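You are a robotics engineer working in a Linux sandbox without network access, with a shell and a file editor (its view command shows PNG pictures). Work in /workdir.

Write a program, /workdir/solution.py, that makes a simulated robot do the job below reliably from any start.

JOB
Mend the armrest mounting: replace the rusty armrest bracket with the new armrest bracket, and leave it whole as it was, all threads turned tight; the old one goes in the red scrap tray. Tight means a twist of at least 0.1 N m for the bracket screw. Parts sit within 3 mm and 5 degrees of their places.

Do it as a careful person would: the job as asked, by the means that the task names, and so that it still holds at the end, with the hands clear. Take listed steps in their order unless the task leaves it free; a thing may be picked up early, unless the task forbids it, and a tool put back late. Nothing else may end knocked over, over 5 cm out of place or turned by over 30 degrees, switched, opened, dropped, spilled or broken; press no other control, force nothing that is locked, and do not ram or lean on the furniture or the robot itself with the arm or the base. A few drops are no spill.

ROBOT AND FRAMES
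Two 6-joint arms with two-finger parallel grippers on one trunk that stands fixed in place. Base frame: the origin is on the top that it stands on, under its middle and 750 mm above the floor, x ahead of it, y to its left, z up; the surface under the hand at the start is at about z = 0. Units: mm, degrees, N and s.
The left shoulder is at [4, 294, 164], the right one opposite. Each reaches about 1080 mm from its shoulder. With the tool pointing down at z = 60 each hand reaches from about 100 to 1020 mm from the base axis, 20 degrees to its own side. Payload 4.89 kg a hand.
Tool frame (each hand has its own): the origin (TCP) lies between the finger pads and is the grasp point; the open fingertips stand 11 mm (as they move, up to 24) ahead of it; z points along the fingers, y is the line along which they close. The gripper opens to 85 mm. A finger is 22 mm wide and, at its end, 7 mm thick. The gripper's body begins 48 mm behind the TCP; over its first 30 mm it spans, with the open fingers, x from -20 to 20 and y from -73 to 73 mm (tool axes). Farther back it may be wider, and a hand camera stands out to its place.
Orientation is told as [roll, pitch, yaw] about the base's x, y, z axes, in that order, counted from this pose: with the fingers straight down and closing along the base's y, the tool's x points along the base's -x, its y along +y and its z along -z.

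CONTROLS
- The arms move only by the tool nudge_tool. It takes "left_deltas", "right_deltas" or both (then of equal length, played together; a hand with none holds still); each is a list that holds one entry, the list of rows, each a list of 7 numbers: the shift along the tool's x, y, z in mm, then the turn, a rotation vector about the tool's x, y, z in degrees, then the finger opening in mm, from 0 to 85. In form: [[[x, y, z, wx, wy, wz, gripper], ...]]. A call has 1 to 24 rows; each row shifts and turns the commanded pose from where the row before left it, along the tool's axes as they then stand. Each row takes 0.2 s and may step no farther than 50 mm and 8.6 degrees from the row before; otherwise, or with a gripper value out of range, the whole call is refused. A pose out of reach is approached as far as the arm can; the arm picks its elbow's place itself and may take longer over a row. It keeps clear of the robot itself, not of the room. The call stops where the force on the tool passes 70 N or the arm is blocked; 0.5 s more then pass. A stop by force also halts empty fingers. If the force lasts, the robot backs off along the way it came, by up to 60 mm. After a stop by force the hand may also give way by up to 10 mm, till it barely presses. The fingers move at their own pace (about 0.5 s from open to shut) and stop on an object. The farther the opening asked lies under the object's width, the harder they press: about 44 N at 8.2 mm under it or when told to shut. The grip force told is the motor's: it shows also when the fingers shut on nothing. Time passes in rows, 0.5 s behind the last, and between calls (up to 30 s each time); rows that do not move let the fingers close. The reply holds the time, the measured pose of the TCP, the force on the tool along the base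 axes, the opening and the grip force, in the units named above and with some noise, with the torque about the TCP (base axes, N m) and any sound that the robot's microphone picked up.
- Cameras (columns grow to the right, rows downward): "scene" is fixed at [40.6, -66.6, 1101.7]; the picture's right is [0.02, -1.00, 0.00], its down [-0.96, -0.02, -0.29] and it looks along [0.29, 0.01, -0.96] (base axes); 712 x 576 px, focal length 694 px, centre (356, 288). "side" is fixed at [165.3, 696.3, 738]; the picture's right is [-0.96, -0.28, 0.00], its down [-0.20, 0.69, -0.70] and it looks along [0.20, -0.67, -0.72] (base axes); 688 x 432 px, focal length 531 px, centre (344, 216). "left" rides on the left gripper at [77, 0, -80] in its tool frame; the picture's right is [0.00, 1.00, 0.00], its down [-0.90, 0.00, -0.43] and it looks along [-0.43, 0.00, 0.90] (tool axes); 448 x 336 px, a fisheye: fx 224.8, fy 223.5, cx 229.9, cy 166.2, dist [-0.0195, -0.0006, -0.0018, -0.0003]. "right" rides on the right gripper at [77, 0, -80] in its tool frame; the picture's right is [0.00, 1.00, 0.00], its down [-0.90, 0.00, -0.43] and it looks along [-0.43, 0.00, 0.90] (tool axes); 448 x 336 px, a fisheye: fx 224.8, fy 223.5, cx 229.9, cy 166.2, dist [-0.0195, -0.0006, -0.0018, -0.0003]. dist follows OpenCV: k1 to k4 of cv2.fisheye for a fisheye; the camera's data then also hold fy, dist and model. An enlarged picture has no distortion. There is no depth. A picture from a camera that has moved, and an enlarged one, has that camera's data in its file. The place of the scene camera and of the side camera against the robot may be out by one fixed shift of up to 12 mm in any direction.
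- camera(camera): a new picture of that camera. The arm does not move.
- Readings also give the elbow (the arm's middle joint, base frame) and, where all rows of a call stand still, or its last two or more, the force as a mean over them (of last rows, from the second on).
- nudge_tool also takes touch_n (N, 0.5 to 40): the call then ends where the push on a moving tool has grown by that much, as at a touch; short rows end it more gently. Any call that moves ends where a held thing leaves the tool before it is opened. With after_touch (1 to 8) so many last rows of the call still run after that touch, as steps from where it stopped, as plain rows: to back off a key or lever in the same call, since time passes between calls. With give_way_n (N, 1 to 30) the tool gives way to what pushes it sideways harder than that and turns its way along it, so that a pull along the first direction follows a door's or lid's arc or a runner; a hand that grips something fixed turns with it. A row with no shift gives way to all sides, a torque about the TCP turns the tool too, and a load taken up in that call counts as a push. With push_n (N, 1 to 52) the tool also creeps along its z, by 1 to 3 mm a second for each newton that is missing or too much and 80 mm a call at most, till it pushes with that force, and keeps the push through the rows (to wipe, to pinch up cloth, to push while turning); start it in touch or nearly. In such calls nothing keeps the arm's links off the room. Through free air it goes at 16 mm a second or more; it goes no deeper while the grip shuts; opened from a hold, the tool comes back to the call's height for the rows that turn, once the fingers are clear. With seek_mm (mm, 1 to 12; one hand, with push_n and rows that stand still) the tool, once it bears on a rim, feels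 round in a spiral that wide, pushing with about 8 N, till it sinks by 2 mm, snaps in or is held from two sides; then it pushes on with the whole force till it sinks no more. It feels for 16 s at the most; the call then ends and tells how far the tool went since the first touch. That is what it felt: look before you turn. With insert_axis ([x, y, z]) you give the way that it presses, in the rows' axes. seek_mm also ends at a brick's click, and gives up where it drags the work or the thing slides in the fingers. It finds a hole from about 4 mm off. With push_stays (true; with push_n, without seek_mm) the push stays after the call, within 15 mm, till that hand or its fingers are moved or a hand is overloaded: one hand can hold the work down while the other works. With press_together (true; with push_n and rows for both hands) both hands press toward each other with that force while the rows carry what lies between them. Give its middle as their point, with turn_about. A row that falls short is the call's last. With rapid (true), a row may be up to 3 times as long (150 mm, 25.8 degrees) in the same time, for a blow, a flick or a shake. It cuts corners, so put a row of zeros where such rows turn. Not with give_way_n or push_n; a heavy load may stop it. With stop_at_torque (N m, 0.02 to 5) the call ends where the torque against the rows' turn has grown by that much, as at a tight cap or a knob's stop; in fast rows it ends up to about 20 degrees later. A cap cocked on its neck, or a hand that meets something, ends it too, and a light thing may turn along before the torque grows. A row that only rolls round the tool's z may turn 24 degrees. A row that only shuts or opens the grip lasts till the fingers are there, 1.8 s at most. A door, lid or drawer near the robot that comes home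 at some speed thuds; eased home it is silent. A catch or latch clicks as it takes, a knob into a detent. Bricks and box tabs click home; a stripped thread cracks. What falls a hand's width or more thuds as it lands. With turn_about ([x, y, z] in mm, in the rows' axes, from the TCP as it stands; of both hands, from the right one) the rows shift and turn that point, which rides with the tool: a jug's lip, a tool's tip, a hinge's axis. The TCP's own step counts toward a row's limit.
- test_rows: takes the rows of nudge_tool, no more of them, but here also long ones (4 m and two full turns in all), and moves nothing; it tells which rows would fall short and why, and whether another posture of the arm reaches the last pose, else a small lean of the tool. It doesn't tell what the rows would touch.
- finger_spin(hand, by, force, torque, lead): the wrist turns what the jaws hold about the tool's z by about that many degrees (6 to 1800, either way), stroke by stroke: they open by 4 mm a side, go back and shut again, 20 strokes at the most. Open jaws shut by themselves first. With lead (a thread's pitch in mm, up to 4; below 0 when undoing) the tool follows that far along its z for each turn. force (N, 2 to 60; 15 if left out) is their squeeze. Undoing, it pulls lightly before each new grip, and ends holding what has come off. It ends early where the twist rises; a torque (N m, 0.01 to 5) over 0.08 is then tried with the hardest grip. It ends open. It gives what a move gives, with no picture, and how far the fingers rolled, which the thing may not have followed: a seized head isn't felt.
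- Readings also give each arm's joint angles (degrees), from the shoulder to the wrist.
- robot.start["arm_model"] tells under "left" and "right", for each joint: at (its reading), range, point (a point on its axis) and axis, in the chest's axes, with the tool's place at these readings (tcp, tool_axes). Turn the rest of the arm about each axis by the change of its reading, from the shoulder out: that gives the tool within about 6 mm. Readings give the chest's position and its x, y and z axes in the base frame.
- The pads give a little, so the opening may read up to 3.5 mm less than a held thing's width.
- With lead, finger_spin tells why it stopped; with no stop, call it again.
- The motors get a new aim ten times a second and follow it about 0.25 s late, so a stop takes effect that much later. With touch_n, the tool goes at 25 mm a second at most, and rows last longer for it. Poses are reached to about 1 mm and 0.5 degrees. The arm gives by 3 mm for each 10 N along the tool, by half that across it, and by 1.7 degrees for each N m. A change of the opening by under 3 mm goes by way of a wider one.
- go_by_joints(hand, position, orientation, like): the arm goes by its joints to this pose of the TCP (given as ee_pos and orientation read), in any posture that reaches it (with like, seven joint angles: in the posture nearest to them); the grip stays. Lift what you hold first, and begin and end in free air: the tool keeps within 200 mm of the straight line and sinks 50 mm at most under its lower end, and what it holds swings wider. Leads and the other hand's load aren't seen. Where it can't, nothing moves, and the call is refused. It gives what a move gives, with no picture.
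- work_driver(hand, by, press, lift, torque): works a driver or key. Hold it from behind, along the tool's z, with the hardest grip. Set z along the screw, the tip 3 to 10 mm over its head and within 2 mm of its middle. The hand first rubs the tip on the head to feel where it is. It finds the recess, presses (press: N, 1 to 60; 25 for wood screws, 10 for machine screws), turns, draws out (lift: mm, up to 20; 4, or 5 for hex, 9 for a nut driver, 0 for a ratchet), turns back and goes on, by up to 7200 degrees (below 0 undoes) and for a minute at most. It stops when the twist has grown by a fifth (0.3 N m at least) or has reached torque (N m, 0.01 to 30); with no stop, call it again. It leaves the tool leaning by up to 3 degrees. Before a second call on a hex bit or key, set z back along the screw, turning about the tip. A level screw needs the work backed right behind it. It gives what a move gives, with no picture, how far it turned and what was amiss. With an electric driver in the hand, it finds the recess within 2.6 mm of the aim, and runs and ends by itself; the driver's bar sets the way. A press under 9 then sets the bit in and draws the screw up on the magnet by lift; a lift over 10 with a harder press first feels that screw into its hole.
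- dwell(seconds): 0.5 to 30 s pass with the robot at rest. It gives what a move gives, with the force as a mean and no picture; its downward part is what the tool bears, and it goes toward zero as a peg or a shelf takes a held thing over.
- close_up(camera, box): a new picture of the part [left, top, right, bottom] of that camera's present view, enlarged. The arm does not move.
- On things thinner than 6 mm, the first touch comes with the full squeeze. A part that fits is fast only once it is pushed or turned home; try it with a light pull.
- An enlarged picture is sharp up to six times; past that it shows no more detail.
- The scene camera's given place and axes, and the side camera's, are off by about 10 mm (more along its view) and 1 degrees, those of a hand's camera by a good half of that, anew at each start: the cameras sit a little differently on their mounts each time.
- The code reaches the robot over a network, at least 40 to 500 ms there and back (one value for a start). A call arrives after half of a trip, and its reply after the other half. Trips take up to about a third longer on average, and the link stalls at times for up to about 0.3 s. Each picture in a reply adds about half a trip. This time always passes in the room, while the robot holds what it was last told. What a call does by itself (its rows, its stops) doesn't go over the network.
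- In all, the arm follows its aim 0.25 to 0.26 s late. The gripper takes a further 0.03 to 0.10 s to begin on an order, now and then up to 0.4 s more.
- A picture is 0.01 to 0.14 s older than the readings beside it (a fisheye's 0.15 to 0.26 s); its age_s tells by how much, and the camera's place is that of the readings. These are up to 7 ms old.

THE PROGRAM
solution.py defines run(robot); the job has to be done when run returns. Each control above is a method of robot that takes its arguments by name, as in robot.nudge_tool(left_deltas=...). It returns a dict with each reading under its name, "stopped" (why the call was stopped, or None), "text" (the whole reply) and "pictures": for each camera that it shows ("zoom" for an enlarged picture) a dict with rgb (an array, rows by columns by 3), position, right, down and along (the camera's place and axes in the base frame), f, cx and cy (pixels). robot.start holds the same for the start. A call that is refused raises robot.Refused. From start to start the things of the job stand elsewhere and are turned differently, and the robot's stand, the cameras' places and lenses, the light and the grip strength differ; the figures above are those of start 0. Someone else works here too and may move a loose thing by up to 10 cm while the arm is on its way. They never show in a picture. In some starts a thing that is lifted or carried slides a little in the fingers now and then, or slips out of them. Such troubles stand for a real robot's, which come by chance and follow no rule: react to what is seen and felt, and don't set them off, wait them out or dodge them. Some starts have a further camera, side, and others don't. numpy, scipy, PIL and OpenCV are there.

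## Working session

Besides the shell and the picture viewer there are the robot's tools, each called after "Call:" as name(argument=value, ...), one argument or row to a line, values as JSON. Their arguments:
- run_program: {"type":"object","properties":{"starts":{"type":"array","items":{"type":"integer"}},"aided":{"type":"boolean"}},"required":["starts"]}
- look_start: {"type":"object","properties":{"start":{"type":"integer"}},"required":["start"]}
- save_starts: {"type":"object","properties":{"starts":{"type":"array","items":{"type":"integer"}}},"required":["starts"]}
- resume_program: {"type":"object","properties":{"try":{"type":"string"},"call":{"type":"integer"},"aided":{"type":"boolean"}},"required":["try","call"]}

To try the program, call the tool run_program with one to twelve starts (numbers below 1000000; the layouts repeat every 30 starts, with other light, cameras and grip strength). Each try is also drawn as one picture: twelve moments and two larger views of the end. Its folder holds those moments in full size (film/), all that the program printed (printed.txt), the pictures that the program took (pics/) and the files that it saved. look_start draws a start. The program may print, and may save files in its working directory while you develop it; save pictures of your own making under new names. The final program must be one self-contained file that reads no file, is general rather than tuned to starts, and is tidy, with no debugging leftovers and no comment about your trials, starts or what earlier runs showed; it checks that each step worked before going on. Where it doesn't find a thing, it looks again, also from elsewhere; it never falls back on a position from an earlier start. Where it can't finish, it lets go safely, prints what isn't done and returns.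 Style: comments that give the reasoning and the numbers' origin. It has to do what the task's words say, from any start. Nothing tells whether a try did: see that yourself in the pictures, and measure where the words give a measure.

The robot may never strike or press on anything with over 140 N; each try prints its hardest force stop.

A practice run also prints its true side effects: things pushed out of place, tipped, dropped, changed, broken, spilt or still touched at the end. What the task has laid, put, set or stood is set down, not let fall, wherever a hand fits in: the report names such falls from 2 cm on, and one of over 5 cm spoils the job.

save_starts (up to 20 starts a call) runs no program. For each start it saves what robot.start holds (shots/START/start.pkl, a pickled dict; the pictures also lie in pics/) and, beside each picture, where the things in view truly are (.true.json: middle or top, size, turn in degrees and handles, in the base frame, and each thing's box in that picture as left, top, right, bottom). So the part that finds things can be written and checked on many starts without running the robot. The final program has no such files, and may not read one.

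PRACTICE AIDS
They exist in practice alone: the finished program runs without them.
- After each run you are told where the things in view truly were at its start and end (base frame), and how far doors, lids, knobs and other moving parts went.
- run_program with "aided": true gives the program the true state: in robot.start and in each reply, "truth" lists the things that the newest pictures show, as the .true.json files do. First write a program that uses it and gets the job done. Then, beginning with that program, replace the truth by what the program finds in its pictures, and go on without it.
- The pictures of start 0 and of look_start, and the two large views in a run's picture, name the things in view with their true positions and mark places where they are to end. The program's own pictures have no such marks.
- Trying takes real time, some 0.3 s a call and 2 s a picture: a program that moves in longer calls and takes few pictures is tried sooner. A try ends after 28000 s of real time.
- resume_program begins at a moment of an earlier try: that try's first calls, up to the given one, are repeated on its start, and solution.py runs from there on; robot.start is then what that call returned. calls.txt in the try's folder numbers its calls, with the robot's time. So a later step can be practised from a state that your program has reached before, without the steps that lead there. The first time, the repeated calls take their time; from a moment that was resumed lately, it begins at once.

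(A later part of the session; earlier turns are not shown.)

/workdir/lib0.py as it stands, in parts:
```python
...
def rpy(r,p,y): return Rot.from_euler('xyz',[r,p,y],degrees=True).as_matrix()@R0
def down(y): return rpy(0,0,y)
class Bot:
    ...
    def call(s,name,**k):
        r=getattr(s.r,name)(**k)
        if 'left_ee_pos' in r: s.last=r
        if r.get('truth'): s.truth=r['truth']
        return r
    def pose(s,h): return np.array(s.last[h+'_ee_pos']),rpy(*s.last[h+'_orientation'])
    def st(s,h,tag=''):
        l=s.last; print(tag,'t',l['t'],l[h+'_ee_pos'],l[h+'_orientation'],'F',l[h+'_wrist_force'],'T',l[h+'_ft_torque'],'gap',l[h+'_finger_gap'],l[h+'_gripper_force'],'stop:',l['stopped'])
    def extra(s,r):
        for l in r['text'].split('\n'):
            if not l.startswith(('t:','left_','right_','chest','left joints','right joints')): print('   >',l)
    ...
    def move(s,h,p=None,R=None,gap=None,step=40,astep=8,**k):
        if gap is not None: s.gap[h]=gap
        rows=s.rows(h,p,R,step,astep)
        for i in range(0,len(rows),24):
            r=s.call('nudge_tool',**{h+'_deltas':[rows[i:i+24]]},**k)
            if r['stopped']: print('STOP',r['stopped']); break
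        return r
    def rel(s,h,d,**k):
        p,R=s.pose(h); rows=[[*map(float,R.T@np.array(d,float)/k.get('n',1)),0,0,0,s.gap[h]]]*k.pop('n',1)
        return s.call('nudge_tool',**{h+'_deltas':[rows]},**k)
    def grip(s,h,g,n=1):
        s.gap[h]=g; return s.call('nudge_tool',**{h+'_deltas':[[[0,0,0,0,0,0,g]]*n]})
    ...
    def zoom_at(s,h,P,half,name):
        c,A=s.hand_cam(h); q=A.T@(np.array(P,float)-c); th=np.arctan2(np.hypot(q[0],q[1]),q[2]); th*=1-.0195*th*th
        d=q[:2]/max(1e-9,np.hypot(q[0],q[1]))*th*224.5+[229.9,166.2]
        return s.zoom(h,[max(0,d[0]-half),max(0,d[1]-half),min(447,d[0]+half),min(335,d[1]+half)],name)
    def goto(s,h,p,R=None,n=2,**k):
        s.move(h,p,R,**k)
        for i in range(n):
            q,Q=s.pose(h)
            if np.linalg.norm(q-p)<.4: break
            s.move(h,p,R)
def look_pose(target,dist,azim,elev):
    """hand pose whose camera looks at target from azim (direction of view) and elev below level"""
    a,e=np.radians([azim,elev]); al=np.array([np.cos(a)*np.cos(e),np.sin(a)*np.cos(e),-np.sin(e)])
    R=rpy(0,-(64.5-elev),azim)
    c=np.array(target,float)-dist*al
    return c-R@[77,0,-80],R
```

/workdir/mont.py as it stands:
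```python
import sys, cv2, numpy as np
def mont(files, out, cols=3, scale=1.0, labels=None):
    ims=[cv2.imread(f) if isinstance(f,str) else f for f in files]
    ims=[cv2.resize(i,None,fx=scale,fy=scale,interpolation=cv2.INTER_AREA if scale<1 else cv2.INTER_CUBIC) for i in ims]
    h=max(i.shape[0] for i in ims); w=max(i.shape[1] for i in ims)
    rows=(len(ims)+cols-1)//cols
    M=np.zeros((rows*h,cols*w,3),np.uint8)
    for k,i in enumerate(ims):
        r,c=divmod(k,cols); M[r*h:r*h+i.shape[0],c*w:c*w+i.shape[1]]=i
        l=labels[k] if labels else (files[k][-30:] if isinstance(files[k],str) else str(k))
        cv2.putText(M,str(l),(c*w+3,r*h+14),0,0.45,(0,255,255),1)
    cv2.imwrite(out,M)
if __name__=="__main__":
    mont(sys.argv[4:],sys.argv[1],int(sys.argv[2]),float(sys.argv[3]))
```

View /workdir/v/a.png

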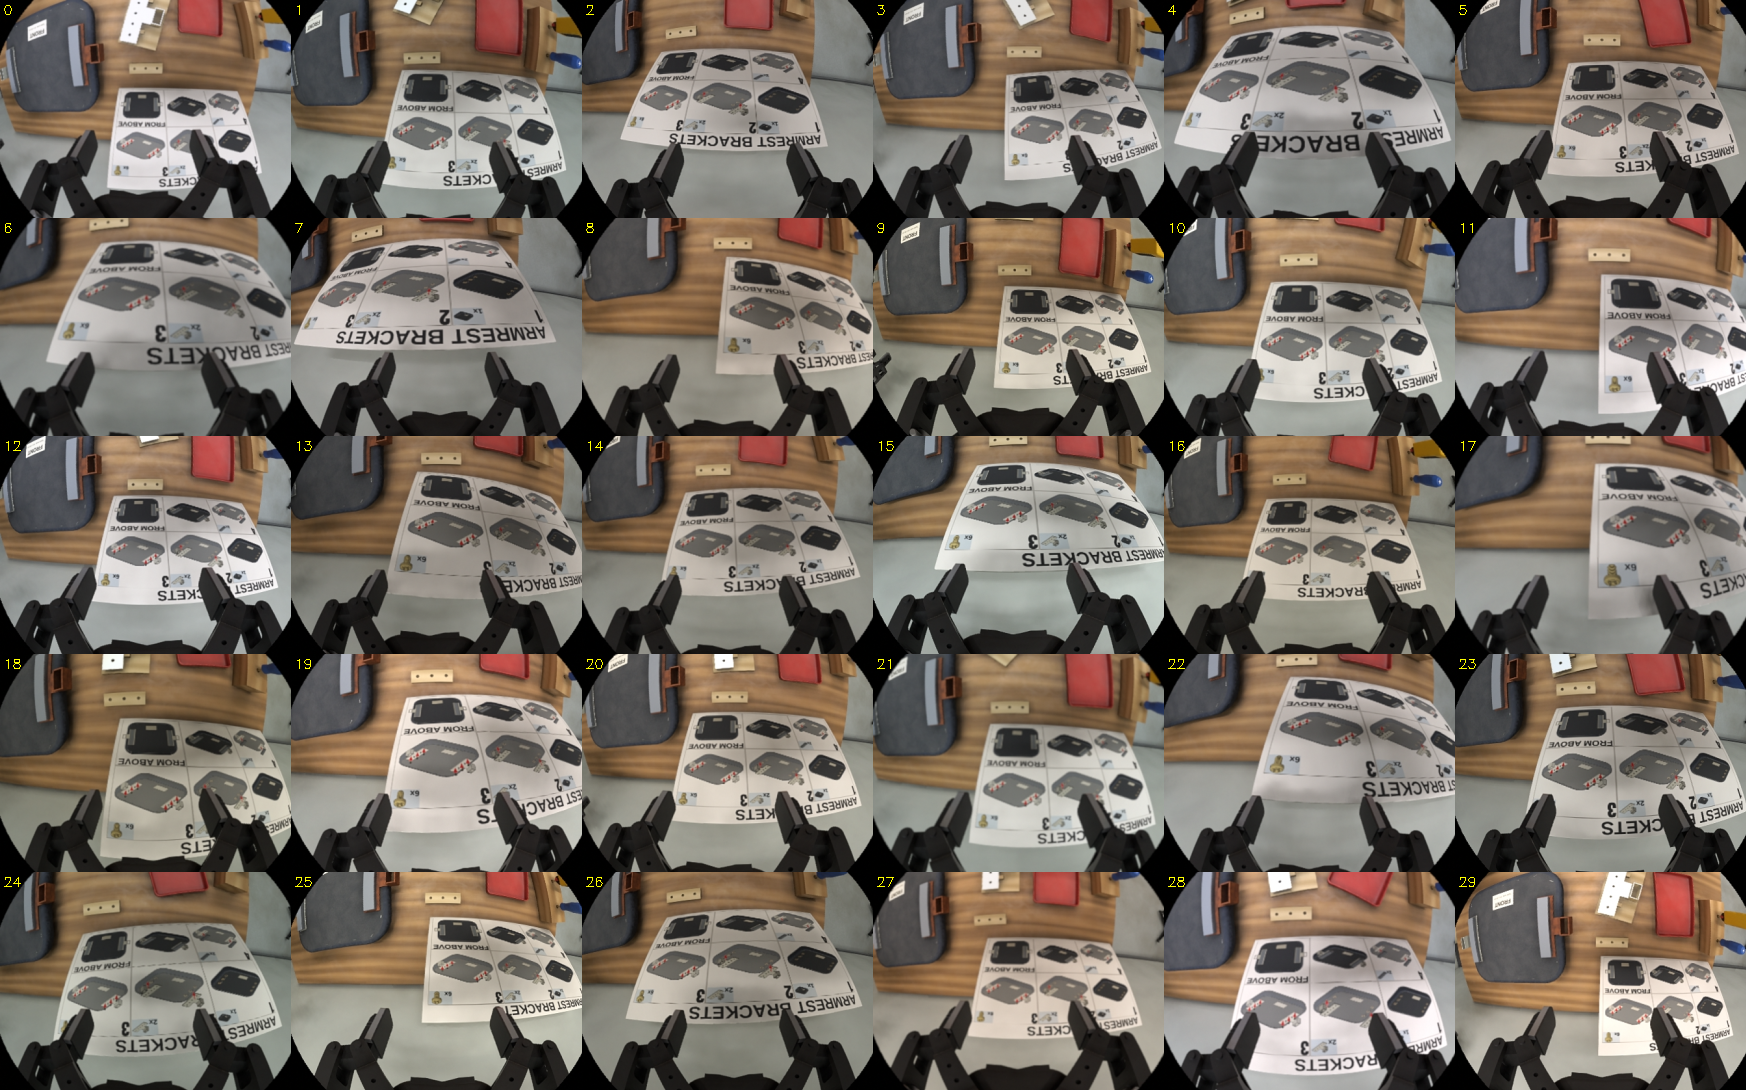

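```bash
cd /workdir; cat > e2.py <<'E'
L='left'; Rt='right'
def upd(b):
    if not hasattr(b,'T'): b.T={}
    for t in b.truth or []:
        if 'centre' in t and (t['name']!='armrest bracket' or t['centre'][1]>-200) and (t['name']!='screw cover' or t['centre'][1]>-290): b.T[t['name'][:32]]=t
def look(b,P,half,name,h=L):
    b.grip(h,b.gap[h]); b.zoom_at(h,P,half,name); upd(b)
def scr(b): print('   screws',[(t['centre'],t['tilt']) for t in b.truth if t['name']=='bracket screw'])
def over(b,p,R,z,**k):
    q,Q=b.pose(L); b.move(L,[q[0],q[1],max(z,q[2])],step=30); b.move(L,[p[0],p[1],max(z,q[2])],R,**k); b.goto(L,np.array(p,float),R,step=30)
def take_driver(b,D,yaw,tag):
    over(b,[D[0],D[1],260],down(yaw),300,gap=65); b.goto(L,np.array([D[0],D[1],207.]),down(yaw),step=15)
    b.grip(L,0); b.st(L,'grip'); b.move(L,[D[0],D[1],290],step=10); b.move(L,[D[0],D[1],410]); b.st(L,'lift')
    look(b,b.pose(L)[0]-[0,0,190],38,tag+'_tip_air'); look(b,b.pose(L)[0]-[0,0,98],70,tag+'_bar')
def put_driver(b,D,yaw,tag):
    over(b,[D[0],D[1],290],down(yaw),410); look(b,[D[0],D[1],75],38,tag+'_stand')
    r=b.move(L,[D[0],D[1],200],down(yaw),step=5,touch_n=6); b.st(L,'driver back')
    b.grip(L,65); b.move(L,[D[0],D[1],300],step=20); look(b,[D[0],D[1],200],70,tag+'_back'); print(b.T['electric cross screwdriver'])
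def run(robot):
    b=Bot(robot); upd(b)
    X,Y=405,-95; D=[263,429]; dy=15
    b.move(Rt,[480,-480,400],down(0),step=50)
    over(b,[X,Y,150],down(0),330,gap=50)
    b.move(L,[X,Y,101],down(0),step=10); b.grip(L,0)
    b.move(L,[X,Y,150],down(0),step=10); look(b,[X-30,Y,135],130,'cover_held')
    b.move(L,[X+40,Y-110,150],down(0)); b.move(L,[X+40,Y-110,102],down(0),step=15)
    b.move(L,[X+40,Y-110,85],down(0),step=2,touch_n=4); b.grip(L,50); b.rel(L,[0,0,40])
    over(b,[X+45,Y,180],down(0),180); look(b,[X,Y,75],110,'screws')
    take_driver(b,D,dy,'d1')
    for k,u in enumerate((-66,0,66)):
        over(b,[X+u,Y,79+201+7],down(0),310 if k else 410); look(b,[X+u,Y,82],38,'aim%d'%k)
        print([t.get('pivot') for t in b.truth if 'shaft' in t['name']])
        if k==0:
            b.move(L,[X+u,Y,270],step=1,touch_n=3); b.st(L,'touch')
            for i in range(6):
                r=b.call('nudge_tool',left_deltas=[[[0,0,0,0,0,0,0]]*12],push_n=12); b.st(L,'push'); b.extra(r); look(b,[X+u,Y,82],38,'p%d'%i); scr(b); print([t.get('now') for t in b.truth if 'shaft' in t['name']])
        else:
            r=b.call('work_driver',hand=L,by=[-2400,-720][k-1],press=10,lift=4); b.st(L,'undo'); b.extra(r)
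        look(b,[X+u,Y,82],38,'undone%d'%k); scr(b)
E
cat lib0.py e2.py > solution.py
```

```text
(no output)
```

Call:
run_program(
  starts=[0],
  aided=true,
)

```text
start 0: the program ran to its end; ended at 269 s after 86 calls; force stops 0; side effects: ts drivers power is still touched; picture: runs/013_start0/film.png
truly, at the start (base frame, mm): armrest bracket middle [304.0, 89.0, 37.0], turned -105.0 degrees; armrest bracket middle [405.0, -430.0, 79.0], turned 90.0 degrees; screw cover middle [405.0, -95.0, 84.0], turned -90.0 degrees; screw cover middle [405.0, -405.0, 84.0], turned -90.0 degrees; rusty armrest bracket middle [405.0, -70.0, 79.0], turned -90.0 degrees; scrap top [243.0, 256.0, 4.0], turned -90.0 degrees; typist seat middle [405.0, -250.0, 43.0], turned -90.0 degrees; seat leaflet middle [628.0, 211.0, 133.0], turned -91.0 degrees; screw block middle [465.0, 90.0, 6.0], turned -90.0 degrees; bracket rest middle [304.0, 89.0, 14.0], turned -105.0 degrees; electric cross screwdriver middle [263.0, 429.0, 159.0], turned 15.0 degrees; cross screwdriver middle [344.0, 450.0, 101.0], turned 15.0 degrees; red scrap tray middle [243.0, 256.0, 13.0], turned -90.0 degrees
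truly, at the end (base frame, mm): armrest bracket middle [304.0, 89.0, 37.0], turned -105.0 degrees; armrest bracket middle [405.0, -430.0, 79.0], turned 90.0 degrees; bracket screw middle [339.0, -95.0, 78.0], turned -77.0 degrees; bracket screw middle [405.0, -95.0, 78.0], turned -82.0 degrees; bracket screw middle [471.0, -95.0, 78.0], turned 17.0 degrees; screw cover middle [443.0, -207.0, 79.0], turned -90.0 degrees; screw cover middle [405.0, -405.0, 84.0], turned -90.0 degrees; rusty armrest bracket middle [405.0, -70.0, 79.0], turned -90.0 degrees; scrap top [243.0, 256.0, 4.0], turned -90.0 degrees; electric cross screwdriver middle [473.0, -93.0, 236.0], turned 0.0 degrees; way bar (green end pushed in: it drives in; red: o middle [472.0, -89.0, 185.0], slid to -5.0 (shut -5.0, open 5.0); electric cross screwdriver shaft middle [472.0, -94.0, 132.0], turned to 35119.8 degrees (shut 0.0, open 360.0); typist seat middle [405.0, -250.0, 43.0], turned -90.0 degrees; screw block middle [465.0, 90.0, 6.0], turned -90.0 degrees; bracket rest middle [304.0, 89.0, 14.0], turned -105.0 degrees; seat leaflet middle [628.0, 211.0, 133.0], turned -91.0 degrees
truly, parts that move: way bar (green end pushed in: it drives in; red: o slides from -5 (shut) to 5 (open) mm: -5 at the start, -5 to -5 on the way, -5 at the end; electric cross screwdriver shaft turns from 0 (shut) to 360 (open) degrees: 0 at the start, 0 to 35119.8 on the way, 35119.8 at the end
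STOP stopped in row 5 (left hand): the force on the tool changed by as much as was asked; the commanded pose now lies on the row's line, as far along as the tool got
grip t 37.3 [264.0, 428.2, 207.2] [0.0, 0.0, 15.2] F [0.5, -0.4, 0.5] T [-0.18, 0.0, -0.03] gap 41.9 43.1 stop: None
lift t 41.1 [262.4, 429.3, 409.9] [0.1, 0.3, 15.2] F [-0.4, 0.5, -2.9] T [0.0, -0.02, -0.01] gap 41.9 43.4 stop: None
[[339.0, -95.0, 82.0]]
STOP stopped in row 7 (left hand): the force on the tool changed by as much as was asked; the commanded pose now lies on the row's line, as far along as the tool got
touch t 55.0 [339.8, -95.9, 282.1] [0.2, -0.1, 0.2] F [-0.7, -0.1, -2.7] T [0.07, -0.01, 0.02] gap 41.9 43.7 stop: stopped in row 7 (left hand): the force on the tool changed by as much as was asked; the commanded pose now lies on the row's line, as far along as the tool got
push t 58.0 [340.3, -95.6, 285.1] [0.1, 0.0, 0.1] F [-0.4, 1.6, 11.7] T [0.36, 0.12, -0.03] gap 41.9 43.6 stop: None
   screws [([339.0, -95.0, 78.0], 0)]
[2191.1]
push t 62.1 [340.2, -95.8, 287.4] [0.1, 0.0, 0.2] F [-0.4, 1.8, 9.7] T [0.25, 0.06, 0.01] gap 41.9 43.8 stop: None
   screws [([339.0, -95.0, 78.0], 0)]
[4640.1]
push t 66.1 [340.2, -95.8, 287.4] [0.1, 0.0, 0.2] F [-0.4, 1.0, 8.6] T [0.24, 0.09, -0.01] gap 41.9 43.4 stop: None
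   screws [([339.0, -95.0, 78.0], 0)]
[6743.4]
push t 70.1 [340.3, -95.8, 287.4] [0.1, -0.1, 0.2] F [-1.0, 0.2, 9.1] T [0.23, 0.08, -0.02] gap 41.9 44.0 stop: None
   screws [([339.0, -95.0, 78.0], 0)]
[8840.6]
push t 74.0 [340.3, -95.9, 287.4] [0.1, -0.1, 0.2] F [-0.5, 1.6, 8.8] T [0.24, 0.11, -0.01] gap 41.9 43.6 stop: None
   screws [([339.0, -95.0, 78.0], 0)]
[10911.9]
push t 78.0 [340.3, -95.9, 287.4] [0.1, -0.1, 0.2] F [-0.5, 1.3, 9.1] T [0.23, 0.1, 0.0] gap 41.9 43.4 stop: None
   screws [([339.0, -95.0, 78.0], 0)]
[12987.6]
   screws [([339.0, -95.0, 78.0], 0)]
[[404.0, -95.0, 81.0]]
undo t 174.6 [404.9, -92.7, 288.1] [-0.7, -0.2, -0.4] F [0.3, -0.3, -3.5] T [-0.01, -0.02, -0.01] gap 41.9 43.6 stop: it comes no further out
   > turned: 0.0
   > stopped: it comes no further out
   screws [([405.0, -95.0, 78.0], 0)]
[[469.0, -94.0, 82.0]]
undo t 267.8 [474.6, -92.9, 288.3] [-0.6, 0.7, 0.0] F [0.1, -0.4, -3.8] T [-0.02, 0.03, -0.01] gap 41.9 43.1 stop: it comes no further out
   > turned: 0.0
   > stopped: it comes no further out
   screws [([471.0, -95.0, 78.0], 0)]
```

```bash
cd /workdir; cut -c1-170 runs/013_start0/printed.txt | head -40; tail -12 runs/013_start0/calls.txt
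```

```text
STOP stopped in row 5 (left hand): the force on the tool changed by as much as was asked; the commanded pose now lies on the row's line, as far along as the tool got
grip t 37.3 [264.0, 428.2, 207.2] [0.0, 0.0, 15.2] F [0.5, -0.4, 0.5] T [-0.18, 0.0, -0.03] gap 41.9 43.1 stop: None
lift t 41.1 [262.4, 429.3, 409.9] [0.1, 0.3, 15.2] F [-0.4, 0.5, -2.9] T [0.0, -0.02, -0.01] gap 41.9 43.4 stop: None
[[339.0, -95.0, 82.0]]
STOP stopped in row 7 (left hand): the force on the tool changed by as much as was asked; the commanded pose now lies on the row's line, as far along as the tool got
touch t 55.0 [339.8, -95.9, 282.1] [0.2, -0.1, 0.2] F [-0.7, -0.1, -2.7] T [0.07, -0.01, 0.02] gap 41.9 43.7 stop: stopped in row 7 (left hand): the force on the tool cha
push t 58.0 [340.3, -95.6, 285.1] [0.1, 0.0, 0.1] F [-0.4, 1.6, 11.7] T [0.36, 0.12, -0.03] gap 41.9 43.6 stop: None
   screws [([339.0, -95.0, 78.0], 0)]
[2191.1]
push t 62.1 [340.2, -95.8, 287.4] [0.1, 0.0, 0.2] F [-0.4, 1.8, 9.7] T [0.25, 0.06, 0.01] gap 41.9 43.8 stop: None
   screws [([339.0, -95.0, 78.0], 0)]
[4640.1]
push t 66.1 [340.2, -95.8, 287.4] [0.1, 0.0, 0.2] F [-0.4, 1.0, 8.6] T [0.24, 0.09, -0.01] gap 41.9 43.4 stop: None
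   screws [([339.0, -95.0, 78.0], 0)]
[6743.4]
push t 70.1 [340.3, -95.8, 287.4] [0.1, -0.1, 0.2] F [-1.0, 0.2, 9.1] T [0.23, 0.08, -0.02] gap 41.9 44.0 stop: None
   screws [([339.0, -95.0, 78.0], 0)]
[8840.6]
push t 74.0 [340.3, -95.9, 287.4] [0.1, -0.1, 0.2] F [-0.5, 1.6, 8.8] T [0.24, 0.11, -0.01] gap 41.9 43.6 stop: None
   screws [([339.0, -95.0, 78.0], 0)]
[10911.9]
push t 78.0 [340.3, -95.9, 287.4] [0.1, -0.1, 0.2] F [-0.5, 1.3, 9.1] T [0.23, 0.1, 0.0] gap 41.9 43.4 stop: None
   screws [([339.0, -95.0, 78.0], 0)]
[12987.6]
   screws [([339.0, -95.0, 78.0], 0)]
[[404.0, -95.0, 81.0]]
undo t 174.6 [404.9, -92.7, 288.1] [-0.7, -0.2, -0.4] F [0.3, -0.3, -3.5] T [-0.01, -0.02, -0.01] gap 41.9 43.6 stop: it comes no further out
   > turned: 0.0
   > stopped: it comes no further out
   screws [([405.0, -95.0, 78.0], 0)]
[[469.0, -94.0, 82.0]]
undo t 267.8 [474.6, -92.9, 288.3] [-0.6, 0.7, 0.0] F [0.1, -0.4, -3.8] T [-0.02, 0.03, -0.01] gap 41.9 43.1 stop: it comes no further out
   > turned: 0.0
   > stopped: it comes no further out
   screws [([471.0, -95.0, 78.0], 0)]
75 175.4 s nudge_tool
76 175.6 s close_up
77 176.4 s nudge_tool
78 177.4 s nudge_tool
79 178.3 s nudge_tool
80 179.1 s nudge_tool
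81 180.0 s nudge_tool
82 180.8 s nudge_tool
83 180.9 s close_up
84 267.8 s work_driver
85 268.6 s nudge_tool
86 268.6 s close_up
```

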